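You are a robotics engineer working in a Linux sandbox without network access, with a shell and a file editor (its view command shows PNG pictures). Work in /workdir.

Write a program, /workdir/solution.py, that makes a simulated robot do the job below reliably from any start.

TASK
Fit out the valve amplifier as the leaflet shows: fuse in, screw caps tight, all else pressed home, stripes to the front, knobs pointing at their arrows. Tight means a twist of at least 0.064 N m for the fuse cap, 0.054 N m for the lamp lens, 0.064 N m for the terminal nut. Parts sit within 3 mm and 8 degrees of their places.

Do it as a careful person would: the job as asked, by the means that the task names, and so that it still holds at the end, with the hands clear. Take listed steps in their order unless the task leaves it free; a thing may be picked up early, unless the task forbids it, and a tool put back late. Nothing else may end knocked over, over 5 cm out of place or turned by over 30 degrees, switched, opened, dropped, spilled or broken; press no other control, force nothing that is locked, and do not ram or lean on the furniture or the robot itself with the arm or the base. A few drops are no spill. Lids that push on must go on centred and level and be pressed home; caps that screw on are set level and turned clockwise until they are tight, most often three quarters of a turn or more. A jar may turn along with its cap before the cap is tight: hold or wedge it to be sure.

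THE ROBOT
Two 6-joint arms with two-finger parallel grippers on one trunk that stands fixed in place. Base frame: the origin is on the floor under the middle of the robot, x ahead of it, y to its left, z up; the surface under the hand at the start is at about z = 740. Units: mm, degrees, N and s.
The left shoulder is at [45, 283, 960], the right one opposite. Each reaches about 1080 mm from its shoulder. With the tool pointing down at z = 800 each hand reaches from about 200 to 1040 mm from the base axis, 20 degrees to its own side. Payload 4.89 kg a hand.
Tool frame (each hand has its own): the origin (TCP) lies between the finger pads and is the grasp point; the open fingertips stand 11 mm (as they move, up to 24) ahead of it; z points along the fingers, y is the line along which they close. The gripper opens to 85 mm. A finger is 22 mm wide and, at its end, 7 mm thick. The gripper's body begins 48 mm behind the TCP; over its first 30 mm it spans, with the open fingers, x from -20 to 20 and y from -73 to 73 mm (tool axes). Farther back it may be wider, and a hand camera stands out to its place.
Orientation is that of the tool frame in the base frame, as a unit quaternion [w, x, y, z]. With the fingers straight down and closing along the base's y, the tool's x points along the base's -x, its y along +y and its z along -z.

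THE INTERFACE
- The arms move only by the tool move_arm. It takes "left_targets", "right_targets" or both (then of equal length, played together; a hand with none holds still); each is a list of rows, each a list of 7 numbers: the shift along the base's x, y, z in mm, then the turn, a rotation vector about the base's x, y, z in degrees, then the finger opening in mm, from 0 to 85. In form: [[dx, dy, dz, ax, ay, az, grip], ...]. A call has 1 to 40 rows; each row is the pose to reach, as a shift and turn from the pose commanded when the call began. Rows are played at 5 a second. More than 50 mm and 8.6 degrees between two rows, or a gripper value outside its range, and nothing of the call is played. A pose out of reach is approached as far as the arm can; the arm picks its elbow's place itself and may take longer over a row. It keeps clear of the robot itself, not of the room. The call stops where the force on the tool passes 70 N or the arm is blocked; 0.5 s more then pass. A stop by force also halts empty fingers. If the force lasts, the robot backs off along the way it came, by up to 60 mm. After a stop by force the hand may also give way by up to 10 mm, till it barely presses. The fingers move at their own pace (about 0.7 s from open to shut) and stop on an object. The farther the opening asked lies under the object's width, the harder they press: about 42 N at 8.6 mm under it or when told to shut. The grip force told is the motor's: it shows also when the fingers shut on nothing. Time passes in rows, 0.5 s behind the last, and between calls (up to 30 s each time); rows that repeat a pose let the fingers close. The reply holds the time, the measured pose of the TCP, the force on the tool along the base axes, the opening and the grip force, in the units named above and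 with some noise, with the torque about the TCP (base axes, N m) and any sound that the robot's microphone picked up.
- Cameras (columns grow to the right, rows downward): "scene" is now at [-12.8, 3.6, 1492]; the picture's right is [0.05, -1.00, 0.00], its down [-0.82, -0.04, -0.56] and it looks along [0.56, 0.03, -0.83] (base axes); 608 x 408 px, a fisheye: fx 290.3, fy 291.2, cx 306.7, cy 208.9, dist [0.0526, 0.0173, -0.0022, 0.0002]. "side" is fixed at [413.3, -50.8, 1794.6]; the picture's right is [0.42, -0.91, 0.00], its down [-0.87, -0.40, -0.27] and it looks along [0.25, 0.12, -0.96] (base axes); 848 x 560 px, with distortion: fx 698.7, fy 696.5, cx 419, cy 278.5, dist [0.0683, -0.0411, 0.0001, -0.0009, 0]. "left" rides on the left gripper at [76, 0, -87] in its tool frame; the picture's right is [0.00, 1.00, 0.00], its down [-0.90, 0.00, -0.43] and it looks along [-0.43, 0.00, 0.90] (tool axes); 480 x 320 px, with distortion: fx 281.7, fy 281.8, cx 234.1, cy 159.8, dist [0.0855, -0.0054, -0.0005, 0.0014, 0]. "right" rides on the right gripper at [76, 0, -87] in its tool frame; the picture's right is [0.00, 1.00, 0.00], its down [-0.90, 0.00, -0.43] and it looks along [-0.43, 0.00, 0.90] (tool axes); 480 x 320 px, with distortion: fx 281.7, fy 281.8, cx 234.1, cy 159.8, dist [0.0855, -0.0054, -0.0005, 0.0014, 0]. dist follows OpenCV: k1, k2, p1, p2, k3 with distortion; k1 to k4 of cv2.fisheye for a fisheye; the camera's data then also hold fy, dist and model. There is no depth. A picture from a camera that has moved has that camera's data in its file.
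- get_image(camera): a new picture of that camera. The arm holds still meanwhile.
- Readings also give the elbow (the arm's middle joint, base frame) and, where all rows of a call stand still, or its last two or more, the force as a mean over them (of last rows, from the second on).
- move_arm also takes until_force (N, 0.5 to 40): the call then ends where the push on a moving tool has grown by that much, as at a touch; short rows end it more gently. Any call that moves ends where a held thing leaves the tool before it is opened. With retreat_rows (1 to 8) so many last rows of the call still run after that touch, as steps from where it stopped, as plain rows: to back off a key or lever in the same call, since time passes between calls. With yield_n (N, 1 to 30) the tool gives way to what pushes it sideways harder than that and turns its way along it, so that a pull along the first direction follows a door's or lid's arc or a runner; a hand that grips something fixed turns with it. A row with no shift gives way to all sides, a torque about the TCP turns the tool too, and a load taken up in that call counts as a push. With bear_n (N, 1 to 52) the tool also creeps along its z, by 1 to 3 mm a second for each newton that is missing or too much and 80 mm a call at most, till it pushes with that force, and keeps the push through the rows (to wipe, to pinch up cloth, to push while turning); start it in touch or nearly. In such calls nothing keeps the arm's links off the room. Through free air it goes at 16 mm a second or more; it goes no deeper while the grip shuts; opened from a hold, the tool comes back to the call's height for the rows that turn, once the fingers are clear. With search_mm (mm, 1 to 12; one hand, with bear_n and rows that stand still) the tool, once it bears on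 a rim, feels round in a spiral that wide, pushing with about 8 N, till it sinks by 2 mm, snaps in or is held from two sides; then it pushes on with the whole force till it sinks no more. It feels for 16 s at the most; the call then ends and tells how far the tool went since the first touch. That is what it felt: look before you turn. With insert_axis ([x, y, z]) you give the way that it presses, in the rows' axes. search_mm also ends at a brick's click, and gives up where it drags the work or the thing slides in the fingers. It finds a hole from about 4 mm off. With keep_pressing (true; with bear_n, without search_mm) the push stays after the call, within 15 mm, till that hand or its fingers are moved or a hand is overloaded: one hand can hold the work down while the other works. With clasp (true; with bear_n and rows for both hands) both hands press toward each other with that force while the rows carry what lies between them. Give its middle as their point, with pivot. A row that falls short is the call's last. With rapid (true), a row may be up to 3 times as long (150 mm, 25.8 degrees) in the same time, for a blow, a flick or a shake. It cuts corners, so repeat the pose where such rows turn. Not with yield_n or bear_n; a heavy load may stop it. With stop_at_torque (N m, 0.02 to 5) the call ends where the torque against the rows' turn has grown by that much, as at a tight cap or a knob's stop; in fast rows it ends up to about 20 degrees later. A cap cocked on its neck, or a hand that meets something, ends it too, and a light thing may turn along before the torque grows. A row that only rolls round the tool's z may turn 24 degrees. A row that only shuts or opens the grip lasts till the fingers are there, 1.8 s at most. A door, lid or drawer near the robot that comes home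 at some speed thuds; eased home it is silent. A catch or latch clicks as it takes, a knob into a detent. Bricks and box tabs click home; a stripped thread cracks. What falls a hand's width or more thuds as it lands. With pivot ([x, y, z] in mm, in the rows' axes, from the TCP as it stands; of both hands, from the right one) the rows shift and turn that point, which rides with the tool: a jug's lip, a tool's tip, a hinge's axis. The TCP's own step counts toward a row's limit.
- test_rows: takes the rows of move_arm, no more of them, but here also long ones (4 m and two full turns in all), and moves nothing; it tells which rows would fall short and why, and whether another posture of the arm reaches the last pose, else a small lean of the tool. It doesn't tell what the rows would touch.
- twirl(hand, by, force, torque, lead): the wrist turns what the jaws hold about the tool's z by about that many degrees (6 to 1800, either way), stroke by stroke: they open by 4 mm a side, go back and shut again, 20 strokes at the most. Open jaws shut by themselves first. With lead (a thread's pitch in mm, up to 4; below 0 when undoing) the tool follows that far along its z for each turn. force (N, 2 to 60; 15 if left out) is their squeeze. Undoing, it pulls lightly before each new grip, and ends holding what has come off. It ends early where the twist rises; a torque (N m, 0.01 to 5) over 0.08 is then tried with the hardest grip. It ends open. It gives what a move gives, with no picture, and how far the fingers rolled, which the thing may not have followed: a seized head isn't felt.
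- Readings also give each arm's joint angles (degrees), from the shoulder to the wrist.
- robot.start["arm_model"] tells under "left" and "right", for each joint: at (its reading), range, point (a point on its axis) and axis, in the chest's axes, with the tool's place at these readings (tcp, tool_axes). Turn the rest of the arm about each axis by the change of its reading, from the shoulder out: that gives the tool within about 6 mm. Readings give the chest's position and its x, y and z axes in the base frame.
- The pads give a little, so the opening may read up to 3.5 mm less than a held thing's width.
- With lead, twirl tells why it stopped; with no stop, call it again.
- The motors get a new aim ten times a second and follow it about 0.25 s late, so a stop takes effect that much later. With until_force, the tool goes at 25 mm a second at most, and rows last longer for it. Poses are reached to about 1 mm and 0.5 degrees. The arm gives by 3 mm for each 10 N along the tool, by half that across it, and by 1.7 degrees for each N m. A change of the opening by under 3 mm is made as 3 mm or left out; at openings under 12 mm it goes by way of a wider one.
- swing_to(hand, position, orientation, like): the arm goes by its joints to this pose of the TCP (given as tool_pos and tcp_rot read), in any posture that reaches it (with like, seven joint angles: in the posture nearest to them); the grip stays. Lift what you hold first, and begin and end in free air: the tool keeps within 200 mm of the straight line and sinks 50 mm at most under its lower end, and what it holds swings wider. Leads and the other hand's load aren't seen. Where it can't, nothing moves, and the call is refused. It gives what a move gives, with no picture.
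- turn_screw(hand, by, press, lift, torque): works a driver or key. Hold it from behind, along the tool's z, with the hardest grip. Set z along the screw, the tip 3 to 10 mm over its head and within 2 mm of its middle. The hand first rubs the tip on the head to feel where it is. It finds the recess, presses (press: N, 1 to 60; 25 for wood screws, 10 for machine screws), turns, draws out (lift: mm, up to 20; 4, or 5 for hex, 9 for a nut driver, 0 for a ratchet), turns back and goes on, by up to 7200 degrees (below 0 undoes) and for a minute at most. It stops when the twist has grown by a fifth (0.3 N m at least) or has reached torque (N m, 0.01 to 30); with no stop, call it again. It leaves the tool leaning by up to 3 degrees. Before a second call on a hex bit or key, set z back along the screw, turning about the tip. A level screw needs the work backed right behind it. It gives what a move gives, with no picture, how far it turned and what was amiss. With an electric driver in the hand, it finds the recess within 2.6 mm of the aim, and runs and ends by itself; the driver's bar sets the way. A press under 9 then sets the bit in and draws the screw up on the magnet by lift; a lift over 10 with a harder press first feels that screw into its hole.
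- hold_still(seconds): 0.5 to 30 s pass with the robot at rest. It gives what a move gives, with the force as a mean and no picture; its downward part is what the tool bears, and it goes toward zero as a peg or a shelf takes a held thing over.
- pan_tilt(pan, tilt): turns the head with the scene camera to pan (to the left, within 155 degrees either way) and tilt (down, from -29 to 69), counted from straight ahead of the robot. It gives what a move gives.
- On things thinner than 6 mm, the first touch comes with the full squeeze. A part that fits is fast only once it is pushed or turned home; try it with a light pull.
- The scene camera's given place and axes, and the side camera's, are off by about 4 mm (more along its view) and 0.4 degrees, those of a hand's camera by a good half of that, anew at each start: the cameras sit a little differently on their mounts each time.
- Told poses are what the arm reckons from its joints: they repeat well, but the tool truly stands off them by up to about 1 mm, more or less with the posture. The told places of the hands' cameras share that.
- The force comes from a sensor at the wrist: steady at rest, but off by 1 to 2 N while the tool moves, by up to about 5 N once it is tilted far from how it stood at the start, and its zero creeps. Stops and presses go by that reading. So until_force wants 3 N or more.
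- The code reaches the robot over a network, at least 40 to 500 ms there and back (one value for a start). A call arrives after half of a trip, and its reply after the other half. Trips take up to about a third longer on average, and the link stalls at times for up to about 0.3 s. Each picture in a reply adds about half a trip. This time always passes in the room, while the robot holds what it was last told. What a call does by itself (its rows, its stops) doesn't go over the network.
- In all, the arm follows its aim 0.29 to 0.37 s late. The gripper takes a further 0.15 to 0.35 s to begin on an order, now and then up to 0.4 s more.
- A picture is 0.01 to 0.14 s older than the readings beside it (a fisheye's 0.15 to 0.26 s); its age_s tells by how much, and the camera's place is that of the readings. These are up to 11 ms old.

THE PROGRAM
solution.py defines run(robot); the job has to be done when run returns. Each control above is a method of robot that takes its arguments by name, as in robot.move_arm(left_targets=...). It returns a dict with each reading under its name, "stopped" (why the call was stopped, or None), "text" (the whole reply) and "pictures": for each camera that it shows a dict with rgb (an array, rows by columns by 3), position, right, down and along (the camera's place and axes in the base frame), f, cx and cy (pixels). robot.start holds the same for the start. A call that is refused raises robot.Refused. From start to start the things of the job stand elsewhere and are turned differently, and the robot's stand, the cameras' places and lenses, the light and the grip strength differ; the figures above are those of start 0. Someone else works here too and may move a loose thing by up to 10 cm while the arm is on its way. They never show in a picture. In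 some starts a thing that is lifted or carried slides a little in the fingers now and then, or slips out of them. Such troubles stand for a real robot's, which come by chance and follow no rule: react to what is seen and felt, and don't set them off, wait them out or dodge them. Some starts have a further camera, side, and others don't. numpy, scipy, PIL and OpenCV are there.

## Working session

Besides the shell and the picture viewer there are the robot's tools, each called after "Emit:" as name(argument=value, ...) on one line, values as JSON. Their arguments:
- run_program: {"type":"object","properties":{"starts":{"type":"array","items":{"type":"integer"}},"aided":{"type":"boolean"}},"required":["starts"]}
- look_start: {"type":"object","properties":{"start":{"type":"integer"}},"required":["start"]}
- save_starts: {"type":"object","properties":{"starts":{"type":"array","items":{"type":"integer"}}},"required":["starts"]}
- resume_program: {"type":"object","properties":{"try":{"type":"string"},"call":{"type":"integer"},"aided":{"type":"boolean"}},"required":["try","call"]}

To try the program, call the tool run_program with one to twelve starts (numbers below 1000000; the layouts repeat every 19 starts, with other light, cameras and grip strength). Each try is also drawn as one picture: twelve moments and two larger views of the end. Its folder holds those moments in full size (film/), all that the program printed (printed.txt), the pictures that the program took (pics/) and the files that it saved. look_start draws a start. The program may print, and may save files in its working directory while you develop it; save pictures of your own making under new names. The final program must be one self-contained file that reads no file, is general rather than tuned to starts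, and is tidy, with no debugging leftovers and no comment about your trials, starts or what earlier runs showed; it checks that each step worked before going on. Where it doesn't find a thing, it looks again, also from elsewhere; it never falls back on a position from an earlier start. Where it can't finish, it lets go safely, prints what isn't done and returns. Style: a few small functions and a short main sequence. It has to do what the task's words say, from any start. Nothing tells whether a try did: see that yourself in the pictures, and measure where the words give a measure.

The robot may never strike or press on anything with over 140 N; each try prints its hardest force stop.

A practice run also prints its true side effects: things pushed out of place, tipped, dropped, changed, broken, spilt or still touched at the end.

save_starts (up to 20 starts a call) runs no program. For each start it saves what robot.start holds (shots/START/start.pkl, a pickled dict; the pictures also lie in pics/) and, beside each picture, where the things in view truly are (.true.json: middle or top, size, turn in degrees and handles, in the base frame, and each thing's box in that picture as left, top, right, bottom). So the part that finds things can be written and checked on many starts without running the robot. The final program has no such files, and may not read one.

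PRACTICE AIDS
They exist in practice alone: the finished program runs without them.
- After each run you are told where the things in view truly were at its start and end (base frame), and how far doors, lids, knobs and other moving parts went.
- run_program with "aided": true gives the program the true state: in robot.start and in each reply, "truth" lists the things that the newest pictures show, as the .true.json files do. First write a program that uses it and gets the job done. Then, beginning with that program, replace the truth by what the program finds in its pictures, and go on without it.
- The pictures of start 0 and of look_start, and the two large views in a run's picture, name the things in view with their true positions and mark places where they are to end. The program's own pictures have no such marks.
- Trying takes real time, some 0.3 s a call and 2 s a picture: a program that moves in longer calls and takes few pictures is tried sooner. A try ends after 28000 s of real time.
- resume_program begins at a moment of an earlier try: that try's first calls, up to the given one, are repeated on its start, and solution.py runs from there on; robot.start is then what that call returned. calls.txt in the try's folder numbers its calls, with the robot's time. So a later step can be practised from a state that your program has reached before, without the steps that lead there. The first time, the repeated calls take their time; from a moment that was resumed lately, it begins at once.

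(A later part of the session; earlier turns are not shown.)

Emit:
run_program(starts=[0,1,2,3,6,8,10,14,15,16,17,18], aided=true)

```text
start 0: the program ran to its end; ended at 82 s after 54 calls; force stops 0; side effects: none; picture: runs/008_start0/film.png
truly, at the start (base frame, mm): amplifier chassis middle [644.0, 51.0, 793.0], turned -106.0 degrees; cartridge fuse middle [595.0, 334.0, 760.0], turned 90.0 degrees; output valve middle [805.0, 266.0, 807.0], turned 90.0 degrees; output valve middle [805.0, 334.0, 807.0], turned 90.0 degrees; rectifier valve middle [735.0, 266.0, 796.0], turned 90.0 degrees; driver valve middle [595.0, 266.0, 780.0], turned 90.0 degrees; driver valve middle [665.0, 266.0, 780.0], turned 90.0 degrees; filter capacitor middle [807.0, 73.0, 754.0], turned 50.0 degrees; filter capacitor middle [506.0, 273.0, 754.0], turned 125.0 degrees; screening can middle [923.0, -148.0, 755.0], turned 147.0 degrees; screening can middle [606.0, -193.0, 755.0], turned -46.0 degrees; pointer knob middle [803.0, -140.0, 748.0], turned 160.0 degrees; pointer knob middle [691.0, -284.0, 748.0], turned -111.0 degrees; pointer knob middle [804.0, -208.0, 748.0], turned -62.0 degrees; fuse cap middle [751.0, -163.0, 753.0], turned -111.0 degrees; lamp lens middle [831.0, -46.0, 749.0], turned 180.0 degrees
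truly, at the end (base frame, mm): amplifier chassis middle [644.0, 51.0, 793.0], turned -106.0 degrees; cartridge fuse middle [595.0, 334.0, 760.0], turned 90.0 degrees; output valve middle [805.0, 266.0, 807.0], turned 90.0 degrees; output valve middle [805.0, 334.0, 807.0], turned 90.0 degrees; rectifier valve middle [735.0, 266.0, 796.0], turned 90.0 degrees; driver valve middle [595.0, 266.0, 780.0], turned 90.0 degrees; driver valve middle [665.0, 266.0, 780.0], turned 90.0 degrees; filter capacitor middle [807.0, 73.0, 754.0], turned 50.0 degrees; filter capacitor middle [506.0, 273.0, 754.0], turned 125.0 degrees; screening can middle [923.0, -148.0, 755.0], turned 147.0 degrees; screening can middle [606.0, -193.0, 755.0], turned -46.0 degrees; pointer knob middle [803.0, -140.0, 748.0], turned 160.0 degrees; pointer knob middle [691.0, -284.0, 748.0], turned -111.0 degrees; pointer knob middle [804.0, -208.0, 748.0], turned -62.0 degrees; fuse cap middle [751.0, -163.0, 753.0], turned -111.0 degrees; lamp lens middle [831.0, -46.0, 749.0], turned 180.0 degrees
left (np.float64(516.1272451336764), np.float64(134.10989321167617), np.float64(-30.884412597723482)) [30.9, 23.9, 0.0, 101.8, 143.0, 108.3, -134.2]
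right (np.float64(573.7532465762475), np.float64(109.44544994445037), np.float64(16.67499942027094)) [16.7, 29.2, 0.0, 91.0, 128.3, 66.4, 109.4]

start 1: the program ran to its end; ended at 84 s after 54 calls; force stops 0; side effects: none; picture: runs/008_start1/film.png
truly, at the start (base frame, mm): amplifier chassis middle [640.0, 45.0, 793.0], turned -90.0 degrees; cartridge fuse middle [495.0, 334.0, 760.0], turned 90.0 degrees; output valve middle [705.0, 266.0, 807.0], turned 90.0 degrees; output valve middle [705.0, 334.0, 807.0], turned 90.0 degrees; rectifier valve middle [635.0, 266.0, 796.0], turned 90.0 degrees; driver valve middle [495.0, 266.0, 780.0], turned 90.0 degrees; driver valve middle [565.0, 266.0, 780.0], turned 90.0 degrees; filter capacitor middle [819.0, 307.0, 754.0], turned 13.0 degrees; filter capacitor middle [498.0, 192.0, 754.0], turned 126.0 degrees; screening can middle [431.0, -351.0, 755.0], turned 48.0 degrees; screening can middle [480.0, -144.0, 755.0], turned -162.0 degrees; pointer knob middle [720.0, -194.0, 748.0], turned 161.0 degrees; pointer knob middle [538.0, -236.0, 748.0], turned 64.0 degrees; pointer knob middle [473.0, -61.0, 748.0], turned -59.0 degrees; fuse cap middle [687.0, -150.0, 749.0], turned -180.0 degrees; lamp lens middle [457.0, 87.0, 749.0], turned -166.0 degrees
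truly, at the end (base frame, mm): amplifier chassis middle [640.0, 45.0, 793.0], turned -90.0 degrees; cartridge fuse middle [495.0, 334.0, 760.0], turned 90.0 degrees; output valve middle [705.0, 266.0, 807.0], turned 90.0 degrees; output valve middle [705.0, 334.0, 807.0], turned 90.0 degrees; rectifier valve middle [635.0, 266.0, 796.0], turned 90.0 degrees; driver valve middle [495.0, 266.0, 780.0], turned 90.0 degrees; driver valve middle [565.0, 266.0, 780.0], turned 90.0 degrees; filter capacitor middle [819.0, 307.0, 754.0], turned 13.0 degrees; filter capacitor middle [498.0, 192.0, 754.0], turned 126.0 degrees; screening can middle [431.0, -351.0, 755.0], turned 48.0 degrees; screening can middle [480.0, -144.0, 755.0], turned -162.0 degrees; pointer knob middle [720.0, -194.0, 748.0], turned 161.0 degrees; pointer knob middle [538.0, -236.0, 748.0], turned 64.0 degrees; pointer knob middle [473.0, -61.0, 748.0], turned -59.0 degrees; fuse cap middle [687.0, -150.0, 749.0], turned -180.0 degrees; lamp lens middle [457.0, 87.0, 749.0], turned -166.0 degrees
left (np.float64(516.0009025040843), np.float64(133.88206024520537), np.float64(-31.655810184383697)) [31.6, 23.8, 0.0, 101.8, 142.8, 108.7, -134.0]
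right (np.float64(567.5344790639531), np.float64(109.1589382296609), np.float64(16.37789517260574)) [16.4, 28.3, 0.0, 92.2, 128.7, 66.4, 109.2]

start 2: the program ran to its end; ended at 82 s after 54 calls; force stops 0; side effects: none; picture: runs/008_start2/film.png
truly, at the start (base frame, mm): amplifier chassis middle [690.0, -105.0, 793.0], turned -90.0 degrees; cartridge fuse middle [545.0, 184.0, 760.0], turned 90.0 degrees; output valve middle [755.0, 116.0, 807.0], turned 90.0 degrees; output valve middle [755.0, 184.0, 807.0], turned 90.0 degrees; rectifier valve middle [685.0, 116.0, 796.0], turned 90.0 degrees; driver valve middle [545.0, 116.0, 780.0], turned 90.0 degrees; driver valve middle [615.0, 116.0, 780.0], turned 90.0 degrees; filter capacitor middle [924.0, 172.0, 754.0], turned 172.0 degrees; filter capacitor middle [517.0, 37.0, 754.0], turned -111.0 degrees; screening can middle [810.0, -188.0, 755.0], turned -127.0 degrees; screening can middle [529.0, -293.0, 755.0], turned -131.0 degrees; pointer knob middle [672.0, -302.0, 748.0], turned 53.0 degrees; pointer knob middle [685.0, -353.0, 748.0], turned -122.0 degrees; pointer knob middle [609.0, -314.0, 748.0], turned -92.0 degrees; fuse cap middle [640.0, -421.0, 753.0], turned -61.0 degrees; lamp lens middle [527.0, -61.0, 749.0], turned -36.0 degrees
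truly, at the end (base frame, mm): amplifier chassis middle [690.0, -105.0, 793.0], turned -90.0 degrees; cartridge fuse middle [545.0, 184.0, 760.0], turned 90.0 degrees; output valve middle [755.0, 116.0, 807.0], turned 90.0 degrees; output valve middle [755.0, 184.0, 807.0], turned 90.0 degrees; rectifier valve middle [685.0, 116.0, 796.0], turned 90.0 degrees; driver valve middle [545.0, 116.0, 780.0], turned 90.0 degrees; driver valve middle [615.0, 116.0, 780.0], turned 90.0 degrees; filter capacitor middle [924.0, 172.0, 754.0], turned 172.0 degrees; filter capacitor middle [517.0, 37.0, 754.0], turned -111.0 degrees; screening can middle [810.0, -188.0, 755.0], turned -127.0 degrees; screening can middle [529.0, -293.0, 755.0], turned -131.0 degrees; pointer knob middle [672.0, -302.0, 748.0], turned 53.0 degrees; pointer knob middle [685.0, -353.0, 748.0], turned -122.0 degrees; pointer knob middle [609.0, -314.0, 748.0], turned -92.0 degrees; fuse cap middle [640.0, -421.0, 753.0], turned -61.0 degrees; lamp lens middle [527.0, -61.0, 749.0], turned -36.0 degrees
left (np.float64(639.9966242211949), np.float64(133.99496217526192), np.float64(-38.76544179558628)) [38.8, 39.0, 0.0, 76.9, 133.1, 108.8, -134.0]
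right (np.float64(530.2256897185459), np.float64(107.44714265252105), np.float64(2.6084288392044925)) [2.6, 23.8, 0.0, 99.2, 130.4, 65.9, 107.4]

start 3: the program ran to its end; ended at 91 s after 54 calls; force stops 0; side effects: none; picture: runs/008_start3/film.png
truly, at the start (base frame, mm): amplifier chassis middle [640.0, 95.0, 793.0], turned -90.0 degrees; cartridge fuse middle [462.0, 373.0, 760.0], turned 91.0 degrees; output valve middle [673.0, 308.0, 807.0], turned 91.0 degrees; output valve middle [672.0, 376.0, 807.0], turned 91.0 degrees; rectifier valve middle [603.0, 307.0, 796.0], turned 91.0 degrees; driver valve middle [463.0, 305.0, 780.0], turned 91.0 degrees; driver valve middle [533.0, 306.0, 780.0], turned 91.0 degrees; filter capacitor middle [494.0, 216.0, 754.0], turned -177.0 degrees; filter capacitor middle [827.0, 356.0, 754.0], turned -41.0 degrees; screening can middle [415.0, -157.0, 755.0], turned -67.0 degrees; screening can middle [518.0, -256.0, 755.0], turned 153.0 degrees; pointer knob middle [664.0, -114.0, 748.0], turned -102.0 degrees; pointer knob middle [766.0, -187.0, 748.0], turned -118.0 degrees; pointer knob middle [681.0, -159.0, 748.0], turned -71.0 degrees; fuse cap middle [608.0, -113.0, 749.0], turned -124.0 degrees; lamp lens middle [494.0, -67.0, 749.0], turned -86.0 degrees
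truly, at the end (base frame, mm): amplifier chassis middle [640.0, 95.0, 793.0], turned -90.0 degrees; cartridge fuse middle [462.0, 373.0, 760.0], turned 91.0 degrees; output valve middle [673.0, 308.0, 807.0], turned 91.0 degrees; output valve middle [672.0, 376.0, 807.0], turned 91.0 degrees; rectifier valve middle [603.0, 307.0, 796.0], turned 91.0 degrees; driver valve middle [463.0, 305.0, 780.0], turned 91.0 degrees; driver valve middle [533.0, 306.0, 780.0], turned 91.0 degrees; filter capacitor middle [494.0, 216.0, 754.0], turned -177.0 degrees; filter capacitor middle [827.0, 356.0, 754.0], turned -41.0 degrees; screening can middle [415.0, -157.0, 755.0], turned -67.0 degrees; screening can middle [518.0, -256.0, 755.0], turned 153.0 degrees; pointer knob middle [664.0, -114.0, 748.0], turned -102.0 degrees; pointer knob middle [766.0, -187.0, 748.0], turned -118.0 degrees; pointer knob middle [681.0, -159.0, 748.0], turned -71.0 degrees; fuse cap middle [608.0, -113.0, 749.0], turned -124.0 degrees; lamp lens middle [494.0, -67.0, 749.0], turned -86.0 degrees
left (np.float64(490.2960053932085), np.float64(134.0543038193754), np.float64(-27.90737541562384)) [27.9, 20.9, 0.0, 106.4, 144.8, 108.4, -134.1]
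right (np.float64(597.4872602246187), np.float64(110.23143578876771), np.float64(20.1298885587151)) [20.1, 32.1, 0.0, 86.1, 127.0, 66.1, 110.3]

start 6: the program crashed; ended at 27 s after 14 calls; force stops 0; side effects: none; picture: runs/008_start6/film.png
truly, at the start (base frame, mm): amplifier chassis middle [765.0, -103.0, 793.0], turned -172.0 degrees; cartridge fuse middle [631.0, 180.0, 760.0], turned 90.0 degrees; output valve middle [842.0, 114.0, 807.0], turned 90.0 degrees; output valve middle [841.0, 182.0, 807.0], turned 90.0 degrees; rectifier valve middle [772.0, 113.0, 796.0], turned 90.0 degrees; driver valve middle [632.0, 112.0, 780.0], turned 90.0 degrees; driver valve middle [702.0, 113.0, 780.0], turned 90.0 degrees; filter capacitor middle [974.0, 192.0, 754.0], turned 94.0 degrees; filter capacitor middle [562.0, -31.0, 754.0], turned 36.0 degrees; screening can middle [588.0, -263.0, 755.0], turned -39.0 degrees; screening can middle [854.0, -328.0, 755.0], turned 77.0 degrees; pointer knob middle [692.0, -247.0, 748.0], turned -61.0 degrees; pointer knob middle [927.0, -352.0, 748.0], turned -67.0 degrees; pointer knob middle [788.0, -354.0, 748.0], turned -60.0 degrees; fuse cap middle [747.0, -448.0, 749.0], turned 84.0 degrees; lamp lens middle [576.0, -348.0, 749.0], turned 44.0 degrees
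truly, at the end (base frame, mm): amplifier chassis middle [765.0, -103.0, 793.0], turned -172.0 degrees; cartridge fuse middle [631.0, 180.0, 760.0], turned 90.0 degrees; output valve middle [842.0, 114.0, 807.0], turned 90.0 degrees; output valve middle [841.0, 182.0, 807.0], turned 90.0 degrees; rectifier valve middle [772.0, 113.0, 796.0], turned 90.0 degrees; driver valve middle [632.0, 112.0, 780.0], turned 90.0 degrees; driver valve middle [702.0, 113.0, 780.0], turned 90.0 degrees; filter capacitor middle [974.0, 192.0, 754.0], turned 94.0 degrees; filter capacitor middle [562.0, -31.0, 754.0], turned 36.0 degrees; screening can middle [588.0, -263.0, 755.0], turned -39.0 degrees; screening can middle [854.0, -328.0, 755.0], turned 77.0 degrees; pointer knob middle [692.0, -247.0, 748.0], turned -61.0 degrees; pointer knob middle [927.0, -352.0, 748.0], turned -67.0 degrees; pointer knob middle [788.0, -354.0, 748.0], turned -60.0 degrees; fuse cap middle [747.0, -448.0, 749.0], turned 84.0 degrees; lamp lens middle [576.0, -348.0, 749.0], turned 44.0 degrees
Traceback (most recent call last):
  File "solution.py", line 156, in run
    A.go(st); A.pic(f'c_{A.side}{i}')
    ~~~~^^^^
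  File "solution.py", line 123, in go
    assert self.ok(path).all(),(st,self.links(tool_pose(path)))
           ~~~~~~~~~~~~~~~~~^^
AssertionError: (array([761.70906642, -48.09854504, 930.        ,  93.4303509 ,
       -25.        ]), (array([798.49297123, 799.94010647, 802.38488582, 805.49759684,
       808.91895422, 812.27365033, 815.18490705, 817.28907582,
       818.24929655, 817.76751438, 815.59464883, 811.53922585,
       805.47516527, 797.34958301, 787.19136157, 775.12077384,
       761.35944712, 746.23827773, 730.19873533, 713.78139776,
       697.59675251]), array([  54.305069  ,   45.48885129,   36.73964233,   28.07963538,
         19.53051548,   11.11044583,    2.83098805,   -5.30547269,
        -13.30742559,  -21.19493616,  -28.99943608,  -36.76277185,
        -44.53564452,  -52.37543613,  -60.34323204,  -68.49967377,
        -76.89920925,  -85.58249734,  -94.5673657 , -103.83991885,
       -113.34885679]), array([ -7.56010271,  -8.5917256 ,  -9.54672007, -10.41252489,
       -11.18129338, -11.84988034, -12.4195911 , -12.89578153,
       -13.28739151, -13.60647761, -13.86779012, -14.08841947,
       -14.2875198 , -14.48610276, -14.70688221, -14.97413853,
       -15.31355828, -15.7519895 , -16.31703494, -17.03638666,
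       -17.93679042])))

start 8: the program ran to its end; ended at 82 s after 54 calls; force stops 0; side effects: none; picture: runs/008_start8/film.png
truly, at the start (base frame, mm): amplifier chassis middle [645.0, 0.0, 793.0], turned -159.0 degrees; cartridge fuse middle [545.0, 284.0, 760.0], turned 90.0 degrees; output valve middle [755.0, 216.0, 807.0], turned 90.0 degrees; output valve middle [755.0, 284.0, 807.0], turned 90.0 degrees; rectifier valve middle [685.0, 216.0, 796.0], turned 90.0 degrees; driver valve middle [545.0, 216.0, 780.0], turned 90.0 degrees; driver valve middle [615.0, 216.0, 780.0], turned 90.0 degrees; filter capacitor middle [549.0, 166.0, 754.0], turned -100.0 degrees; filter capacitor middle [624.0, 170.0, 753.0], turned -90.0 degrees; screening can middle [530.0, -251.0, 755.0], turned 18.0 degrees; screening can middle [788.0, -246.0, 755.0], turned -117.0 degrees; pointer knob middle [780.0, -172.0, 748.0], turned 147.0 degrees; pointer knob middle [733.0, -170.0, 748.0], turned -93.0 degrees; pointer knob middle [714.0, -255.0, 748.0], turned -97.0 degrees; fuse cap middle [591.0, -211.0, 753.0], turned -103.0 degrees; lamp lens middle [551.0, -193.0, 749.0], turned -21.0 degrees
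truly, at the end (base frame, mm): amplifier chassis middle [645.0, 0.0, 793.0], turned -159.0 degrees; cartridge fuse middle [545.0, 284.0, 760.0], turned 90.0 degrees; output valve middle [755.0, 216.0, 807.0], turned 90.0 degrees; output valve middle [755.0, 284.0, 807.0], turned 90.0 degrees; rectifier valve middle [685.0, 216.0, 796.0], turned 90.0 degrees; driver valve middle [545.0, 216.0, 780.0], turned 90.0 degrees; driver valve middle [615.0, 216.0, 780.0], turned 90.0 degrees; filter capacitor middle [549.0, 166.0, 754.0], turned -100.0 degrees; filter capacitor middle [624.0, 170.0, 753.0], turned -90.0 degrees; screening can middle [530.0, -251.0, 755.0], turned 18.0 degrees; screening can middle [788.0, -246.0, 755.0], turned -117.0 degrees; pointer knob middle [780.0, -172.0, 748.0], turned 147.0 degrees; pointer knob middle [733.0, -170.0, 748.0], turned -93.0 degrees; pointer knob middle [714.0, -255.0, 748.0], turned -97.0 degrees; fuse cap middle [591.0, -211.0, 753.0], turned -103.0 degrees; lamp lens middle [551.0, -193.0, 749.0], turned -21.0 degrees
left (np.float64(542.0495832976559), np.float64(133.62155221007052), np.float64(-34.426367273206324)) [34.4, 27.1, 0.0, 97.0, 141.7, 108.7, -133.7]
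right (np.float64(544.336384281376), np.float64(108.67839428853591), np.float64(12.517367850320218)) [12.5, 25.6, 0.0, 96.5, 130.0, 66.3, 108.6]

start 10: the program ran to its end; ended at 85 s after 54 calls; force stops 0; side effects: none; picture: runs/008_start10/film.png
truly, at the start (base frame, mm): amplifier chassis middle [640.0, -55.0, 793.0], turned -90.0 degrees; cartridge fuse middle [495.0, 234.0, 760.0], turned 90.0 degrees; output valve middle [705.0, 166.0, 807.0], turned 90.0 degrees; output valve middle [705.0, 234.0, 807.0], turned 90.0 degrees; rectifier valve middle [635.0, 166.0, 796.0], turned 90.0 degrees; driver valve middle [495.0, 166.0, 780.0], turned 90.0 degrees; driver valve middle [565.0, 166.0, 780.0], turned 90.0 degrees; filter capacitor middle [459.0, -7.0, 754.0], turned -151.0 degrees; filter capacitor middle [490.0, 71.0, 754.0], turned -44.0 degrees; screening can middle [457.0, -132.0, 755.0], turned -174.0 degrees; screening can middle [495.0, -249.0, 755.0], turned -139.0 degrees; pointer knob middle [713.0, -278.0, 748.0], turned -84.0 degrees; pointer knob middle [667.0, -287.0, 748.0], turned -93.0 degrees; pointer knob middle [556.0, -255.0, 748.0], turned -88.0 degrees; fuse cap middle [498.0, -374.0, 749.0], turned 80.0 degrees; lamp lens middle [766.0, -165.0, 749.0], turned -67.0 degrees
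truly, at the end (base frame, mm): amplifier chassis middle [640.0, -55.0, 793.0], turned -90.0 degrees; cartridge fuse middle [495.0, 234.0, 760.0], turned 90.0 degrees; output valve middle [705.0, 166.0, 807.0], turned 90.0 degrees; output valve middle [705.0, 234.0, 807.0], turned 90.0 degrees; rectifier valve middle [635.0, 166.0, 796.0], turned 90.0 degrees; driver valve middle [495.0, 166.0, 780.0], turned 90.0 degrees; driver valve middle [565.0, 166.0, 780.0], turned 90.0 degrees; filter capacitor middle [459.0, -7.0, 754.0], turned -151.0 degrees; filter capacitor middle [490.0, 71.0, 754.0], turned -44.0 degrees; screening can middle [457.0, -132.0, 755.0], turned -174.0 degrees; screening can middle [495.0, -249.0, 755.0], turned -139.0 degrees; pointer knob middle [713.0, -278.0, 748.0], turned -84.0 degrees; pointer knob middle [667.0, -287.0, 748.0], turned -93.0 degrees; pointer knob middle [556.0, -255.0, 748.0], turned -88.0 degrees; fuse cap middle [498.0, -374.0, 749.0], turned 80.0 degrees; lamp lens middle [766.0, -165.0, 749.0], turned -67.0 degrees
left (np.float64(572.8501554953333), np.float64(133.89608289336599), np.float64(-38.109603747651754)) [38.1, 30.6, 0.0, 91.0, 138.6, 108.5, -133.9]
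right (np.float64(514.5731842624228), np.float64(106.93091105528745), np.float64(7.668293919482151)) [7.7, 21.6, 0.0, 102.0, 130.5, 66.1, 107.0]

start 14: the program ran to its end; ended at 86 s after 54 calls; force stops 0; side effects: none; picture: runs/008_start14/film.png
truly, at the start (base frame, mm): amplifier chassis middle [711.0, 57.0, 793.0], turned 99.0 degrees; cartridge fuse middle [545.0, 334.0, 760.0], turned 90.0 degrees; output valve middle [755.0, 266.0, 807.0], turned 90.0 degrees; output valve middle [755.0, 334.0, 807.0], turned 90.0 degrees; rectifier valve middle [685.0, 266.0, 796.0], turned 90.0 degrees; driver valve middle [545.0, 266.0, 780.0], turned 90.0 degrees; driver valve middle [615.0, 266.0, 780.0], turned 90.0 degrees; filter capacitor middle [479.0, 98.0, 754.0], turned 22.0 degrees; filter capacitor middle [491.0, 233.0, 754.0], turned 24.0 degrees; screening can middle [618.0, -324.0, 755.0], turned -136.0 degrees; screening can middle [523.0, -133.0, 755.0], turned -123.0 degrees; pointer knob middle [809.0, -150.0, 748.0], turned -101.0 degrees; pointer knob middle [672.0, -196.0, 748.0], turned 175.0 degrees; pointer knob middle [676.0, -138.0, 748.0], turned -85.0 degrees; fuse cap middle [499.0, -227.0, 753.0], turned -63.0 degrees; lamp lens middle [526.0, -19.0, 749.0], turned -78.0 degrees
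truly, at the end (base frame, mm): amplifier chassis middle [711.0, 57.0, 793.0], turned 99.0 degrees; cartridge fuse middle [545.0, 334.0, 760.0], turned 90.0 degrees; output valve middle [755.0, 266.0, 807.0], turned 90.0 degrees; output valve middle [755.0, 334.0, 807.0], turned 90.0 degrees; rectifier valve middle [685.0, 266.0, 796.0], turned 90.0 degrees; driver valve middle [545.0, 266.0, 780.0], turned 90.0 degrees; driver valve middle [615.0, 266.0, 780.0], turned 90.0 degrees; filter capacitor middle [479.0, 98.0, 754.0], turned 22.0 degrees; filter capacitor middle [491.0, 233.0, 754.0], turned 24.0 degrees; screening can middle [618.0, -324.0, 755.0], turned -136.0 degrees; screening can middle [523.0, -133.0, 755.0], turned -123.0 degrees; pointer knob middle [809.0, -150.0, 748.0], turned -101.0 degrees; pointer knob middle [672.0, -196.0, 748.0], turned 175.0 degrees; pointer knob middle [676.0, -138.0, 748.0], turned -85.0 degrees; fuse cap middle [499.0, -227.0, 753.0], turned -63.0 degrees; lamp lens middle [526.0, -19.0, 749.0], turned -78.0 degrees
left (np.float64(568.5575963071408), np.float64(134.16520523036422), np.float64(-27.867295213700537)) [27.9, 30.1, 0.0, 91.9, 139.1, 108.5, -134.1]
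right (np.float64(627.4858739087215), np.float64(111.34460086491295), np.float64(15.688036626163226)) [15.7, 36.1, 0.0, 79.7, 124.8, 66.3, 111.4]

start 15: the program ran to its end; ended at 88 s after 54 calls; force stops 0; side effects: none; picture: runs/008_start15/film.png
truly, at the start (base frame, mm): amplifier chassis middle [618.0, -34.0, 793.0], turned -2.0 degrees; cartridge fuse middle [495.0, 234.0, 760.0], turned 90.0 degrees; output valve middle [705.0, 166.0, 807.0], turned 90.0 degrees; output valve middle [705.0, 234.0, 807.0], turned 90.0 degrees; rectifier valve middle [635.0, 166.0, 796.0], turned 90.0 degrees; driver valve middle [495.0, 166.0, 780.0], turned 90.0 degrees; driver valve middle [565.0, 166.0, 780.0], turned 90.0 degrees; filter capacitor middle [687.0, 100.0, 754.0], turned -120.0 degrees; filter capacitor middle [436.0, 177.0, 754.0], turned 175.0 degrees; screening can middle [588.0, -174.0, 755.0], turned -4.0 degrees; screening can middle [540.0, -420.0, 755.0], turned -3.0 degrees; pointer knob middle [723.0, -187.0, 748.0], turned -153.0 degrees; pointer knob middle [747.0, -250.0, 748.0], turned -23.0 degrees; pointer knob middle [577.0, -225.0, 748.0], turned -99.0 degrees; fuse cap middle [510.0, -318.0, 749.0], turned -160.0 degrees; lamp lens middle [621.0, -315.0, 749.0], turned -96.0 degrees
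truly, at the end (base frame, mm): amplifier chassis middle [618.0, -34.0, 793.0], turned -2.0 degrees; cartridge fuse middle [495.0, 234.0, 760.0], turned 90.0 degrees; output valve middle [705.0, 166.0, 807.0], turned 90.0 degrees; output valve middle [705.0, 234.0, 807.0], turned 90.0 degrees; rectifier valve middle [635.0, 166.0, 796.0], turned 90.0 degrees; driver valve middle [495.0, 166.0, 780.0], turned 90.0 degrees; driver valve middle [565.0, 166.0, 780.0], turned 90.0 degrees; filter capacitor middle [687.0, 100.0, 754.0], turned -120.0 degrees; filter capacitor middle [436.0, 177.0, 754.0], turned 175.0 degrees; screening can middle [588.0, -174.0, 755.0], turned -4.0 degrees; screening can middle [540.0, -420.0, 755.0], turned -3.0 degrees; pointer knob middle [723.0, -187.0, 748.0], turned -153.0 degrees; pointer knob middle [747.0, -250.0, 748.0], turned -23.0 degrees; pointer knob middle [577.0, -225.0, 748.0], turned -99.0 degrees; fuse cap middle [510.0, -318.0, 749.0], turned -160.0 degrees; lamp lens middle [621.0, -315.0, 749.0], turned -96.0 degrees
left (np.float64(544.4092025484345), np.float64(134.02954261399367), np.float64(-37.83433804093001)) [37.8, 27.3, 0.0, 96.5, 140.9, 108.5, -134.0]
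right (np.float64(507.40982498033287), np.float64(106.3504153227459), np.float64(9.8074229451013)) [9.8, 20.7, 0.0, 103.4, 131.0, 66.0, 106.4]

start 16: the program ran to its end; ended at 86 s after 53 calls; force stops 0; side effects: none; picture: runs/008_start16/film.png
truly, at the start (base frame, mm): amplifier chassis middle [777.0, 58.0, 793.0], turned 96.0 degrees; cartridge fuse middle [595.0, 334.0, 760.0], turned 90.0 degrees; output valve middle [805.0, 266.0, 807.0], turned 90.0 degrees; output valve middle [805.0, 334.0, 807.0], turned 90.0 degrees; rectifier valve middle [735.0, 266.0, 796.0], turned 90.0 degrees; driver valve middle [595.0, 266.0, 780.0], turned 90.0 degrees; driver valve middle [665.0, 266.0, 780.0], turned 90.0 degrees; filter capacitor middle [573.0, 4.0, 754.0], turned 27.0 degrees; filter capacitor middle [933.0, 330.0, 754.0], turned -141.0 degrees; screening can middle [591.0, -238.0, 755.0], turned -54.0 degrees; screening can middle [920.0, -228.0, 755.0], turned -4.0 degrees; pointer knob middle [728.0, -186.0, 748.0], turned -73.0 degrees; pointer knob middle [842.0, -238.0, 748.0], turned -80.0 degrees; pointer knob middle [560.0, -144.0, 748.0], turned -57.0 degrees; fuse cap middle [738.0, -130.0, 753.0], turned -121.0 degrees; lamp lens middle [632.0, 83.0, 749.0], turned 122.0 degrees
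truly, at the end (base frame, mm): amplifier chassis middle [777.0, 58.0, 793.0], turned 96.0 degrees; cartridge fuse middle [595.0, 334.0, 760.0], turned 90.0 degrees; output valve middle [805.0, 266.0, 807.0], turned 90.0 degrees; output valve middle [805.0, 334.0, 807.0], turned 90.0 degrees; rectifier valve middle [735.0, 266.0, 796.0], turned 90.0 degrees; driver valve middle [595.0, 266.0, 780.0], turned 90.0 degrees; driver valve middle [665.0, 266.0, 780.0], turned 90.0 degrees; filter capacitor middle [573.0, 4.0, 754.0], turned 27.0 degrees; filter capacitor middle [933.0, 330.0, 754.0], turned -141.0 degrees; screening can middle [591.0, -238.0, 755.0], turned -54.0 degrees; screening can middle [920.0, -228.0, 755.0], turned -4.0 degrees; pointer knob middle [728.0, -186.0, 748.0], turned -73.0 degrees; pointer knob middle [842.0, -238.0, 748.0], turned -80.0 degrees; pointer knob middle [560.0, -144.0, 748.0], turned -57.0 degrees; fuse cap middle [738.0, -130.0, 753.0], turned -121.0 degrees; lamp lens middle [632.0, 83.0, 749.0], turned 122.0 degrees
left (np.float64(623.9389791537093), np.float64(133.84401633297387), np.float64(-25.722476995881284)) [25.7, 36.8, 0.0, 80.5, 134.7, 108.6, -133.8]
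right (np.float64(682.5671541518951), np.float64(112.73862144234128), np.float64(14.627270944598735)) [14.6, 43.5, 0.0, 66.8, 119.8, 66.5, 112.8]

start 17: the program ran to its end; ended at 97 s after 54 calls; force stops 0; side effects: none; picture: runs/008_start17/film.png
truly, at the start (base frame, mm): amplifier chassis middle [740.0, -5.0, 793.0], turned -90.0 degrees; cartridge fuse middle [595.0, 284.0, 760.0], turned 90.0 degrees; output valve middle [805.0, 216.0, 807.0], turned 90.0 degrees; output valve middle [805.0, 284.0, 807.0], turned 90.0 degrees; rectifier valve middle [735.0, 216.0, 796.0], turned 90.0 degrees; driver valve middle [595.0, 216.0, 780.0], turned 90.0 degrees; driver valve middle [665.0, 216.0, 780.0], turned 90.0 degrees; filter capacitor middle [531.0, 112.0, 754.0], turned -169.0 degrees; filter capacitor middle [545.0, 8.0, 754.0], turned -41.0 degrees; screening can middle [572.0, -428.0, 755.0], turned -98.0 degrees; screening can middle [536.0, -219.0, 755.0], turned 131.0 degrees; pointer knob middle [718.0, -196.0, 748.0], turned -92.0 degrees; pointer knob middle [825.0, -234.0, 748.0], turned -70.0 degrees; pointer knob middle [660.0, -222.0, 748.0], turned -114.0 degrees; fuse cap middle [599.0, -231.0, 753.0], turned -97.0 degrees; lamp lens middle [691.0, -270.0, 749.0], turned 180.0 degrees
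truly, at the end (base frame, mm): amplifier chassis middle [740.0, -5.0, 793.0], turned -90.0 degrees; cartridge fuse middle [595.0, 284.0, 760.0], turned 90.0 degrees; output valve middle [805.0, 216.0, 807.0], turned 90.0 degrees; output valve middle [805.0, 284.0, 807.0], turned 90.0 degrees; rectifier valve middle [735.0, 216.0, 796.0], turned 90.0 degrees; driver valve middle [595.0, 216.0, 780.0], turned 90.0 degrees; driver valve middle [665.0, 216.0, 780.0], turned 90.0 degrees; filter capacitor middle [531.0, 112.0, 754.0], turned -169.0 degrees; filter capacitor middle [545.0, 8.0, 754.0], turned -41.0 degrees; screening can middle [572.0, -428.0, 755.0], turned -98.0 degrees; screening can middle [536.0, -219.0, 755.0], turned 131.0 degrees; pointer knob middle [718.0, -196.0, 748.0], turned -92.0 degrees; pointer knob middle [825.0, -234.0, 748.0], turned -70.0 degrees; pointer knob middle [660.0, -222.0, 748.0], turned -114.0 degrees; fuse cap middle [599.0, -231.0, 753.0], turned -97.0 degrees; lamp lens middle [691.0, -270.0, 749.0], turned 180.0 degrees
left (np.float64(622.3565650566634), np.float64(133.6045604457281), np.float64(-31.001094537355186)) [31.0, 36.7, 0.0, 80.8, 134.8, 108.8, -133.7]
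right (np.float64(620.7523068520901), np.float64(111.19523857139923), np.float64(10.527613007272475)) [10.5, 34.9, 0.0, 81.2, 124.7, 66.3, 111.3]

start 18: the program ran to its end; ended at 101 s after 54 calls; force stops 0; side effects: none; picture: runs/008_start18/film.png
truly, at the start (base frame, mm): amplifier chassis middle [744.0, 53.0, 793.0], turned 8.0 degrees; cartridge fuse middle [645.0, 284.0, 760.0], turned 90.0 degrees; output valve middle [855.0, 216.0, 807.0], turned 90.0 degrees; output valve middle [855.0, 284.0, 807.0], turned 90.0 degrees; rectifier valve middle [785.0, 216.0, 796.0], turned 90.0 degrees; driver valve middle [645.0, 216.0, 780.0], turned 90.0 degrees; driver valve middle [715.0, 216.0, 780.0], turned 90.0 degrees; filter capacitor middle [785.0, 284.0, 781.0], turned 90.0 degrees; filter capacitor middle [561.0, 218.0, 754.0], turned 99.0 degrees; screening can middle [654.0, -173.0, 755.0], turned 68.0 degrees; screening can middle [785.0, -130.0, 755.0], turned -107.0 degrees; pointer knob middle [905.0, -224.0, 748.0], turned -88.0 degrees; pointer knob middle [776.0, -247.0, 748.0], turned -73.0 degrees; pointer knob middle [702.0, -243.0, 748.0], turned -77.0 degrees; fuse cap middle [801.0, -191.0, 753.0], turned -65.0 degrees; lamp lens middle [863.0, -187.0, 749.0], turned -88.0 degrees
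truly, at the end (base frame, mm): amplifier chassis middle [744.0, 53.0, 793.0], turned 8.0 degrees; cartridge fuse middle [645.0, 284.0, 760.0], turned 90.0 degrees; output valve middle [855.0, 216.0, 807.0], turned 90.0 degrees; output valve middle [855.0, 284.0, 807.0], turned 90.0 degrees; rectifier valve middle [785.0, 216.0, 796.0], turned 90.0 degrees; driver valve middle [645.0, 216.0, 780.0], turned 90.0 degrees; driver valve middle [715.0, 216.0, 780.0], turned 90.0 degrees; filter capacitor middle [785.0, 284.0, 781.0], turned 90.0 degrees; filter capacitor middle [561.0, 218.0, 754.0], turned 99.0 degrees; screening can middle [654.0, -173.0, 755.0], turned 68.0 degrees; screening can middle [785.0, -130.0, 755.0], turned -107.0 degrees; pointer knob middle [905.0, -224.0, 748.0], turned -88.0 degrees; pointer knob middle [776.0, -247.0, 748.0], turned -73.0 degrees; pointer knob middle [702.0, -243.0, 748.0], turned -77.0 degrees; fuse cap middle [801.0, -191.0, 753.0], turned -65.0 degrees; lamp lens middle [863.0, -187.0, 749.0], turned -88.0 degrees
left (np.float64(595.368674427581), np.float64(134.22839533081665), np.float64(-27.090163861335363)) [27.1, 33.5, 0.0, 86.5, 137.7, 108.7, -134.3]
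right (np.float64(653.449818914619), np.float64(111.95734493356727), np.float64(14.96757097580686)) [15.0, 39.4, 0.0, 73.8, 122.2, 67.0, 112.1]
```

```bash
cd /workdir; ls -ld --time-style=full-iso runs/*|tail -12 | cut -c40-
```

```text
6 10:30:11.437664252 +0000 runs/008_start0
6 10:30:09.145664168 +0000 runs/008_start1
6 10:32:11.409668636 +0000 runs/008_start10
6 10:31:36.245667351 +0000 runs/008_start14
6 10:32:10.253668594 +0000 runs/008_start15
6 10:28:46.733661156 +0000 runs/008_start16
6 10:31:42.717667588 +0000 runs/008_start17
6 10:32:15.893668800 +0000 runs/008_start18
6 10:29:31.233662782 +0000 runs/008_start2
6 10:31:43.653667622 +0000 runs/008_start3
6 10:31:23.465666884 +0000 runs/008_start6
6 10:31:38.865667447 +0000 runs/008_start8
```

```bash
cd /workdir; cat > dev/pk2png.py <<'E'
import sys,pickle,cv2,numpy as np
out,cols,sc=sys.argv[1],int(sys.argv[2]),float(sys.argv[3])
ims=[]
for f in sys.argv[4:]:
    i=np.ascontiguousarray(pickle.load(open(f,'rb'))['rgb'][::-1,::-1,::-1]); i=cv2.resize(i,None,fx=sc,fy=sc,interpolation=cv2.INTER_CUBIC)
    cv2.putText(i,f.split('/')[-1][:-4],(4,14),0,.5,(0,255,255),1); ims.append(i)
while len(ims)%cols: ims.append(np.zeros_like(ims[0]))
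cv2.imwrite(out,np.vstack([np.hstack(ims[i:i+cols]) for i in range(0,len(ims),cols)]))
E
python3 dev/pk2png.py pics/a.png 4 1 runs/008_start16/s_*.pkl runs/008_start16/c_left[0235].pkl runs/008_start16/c_right[02].pkl
```

```text
(no output)
```

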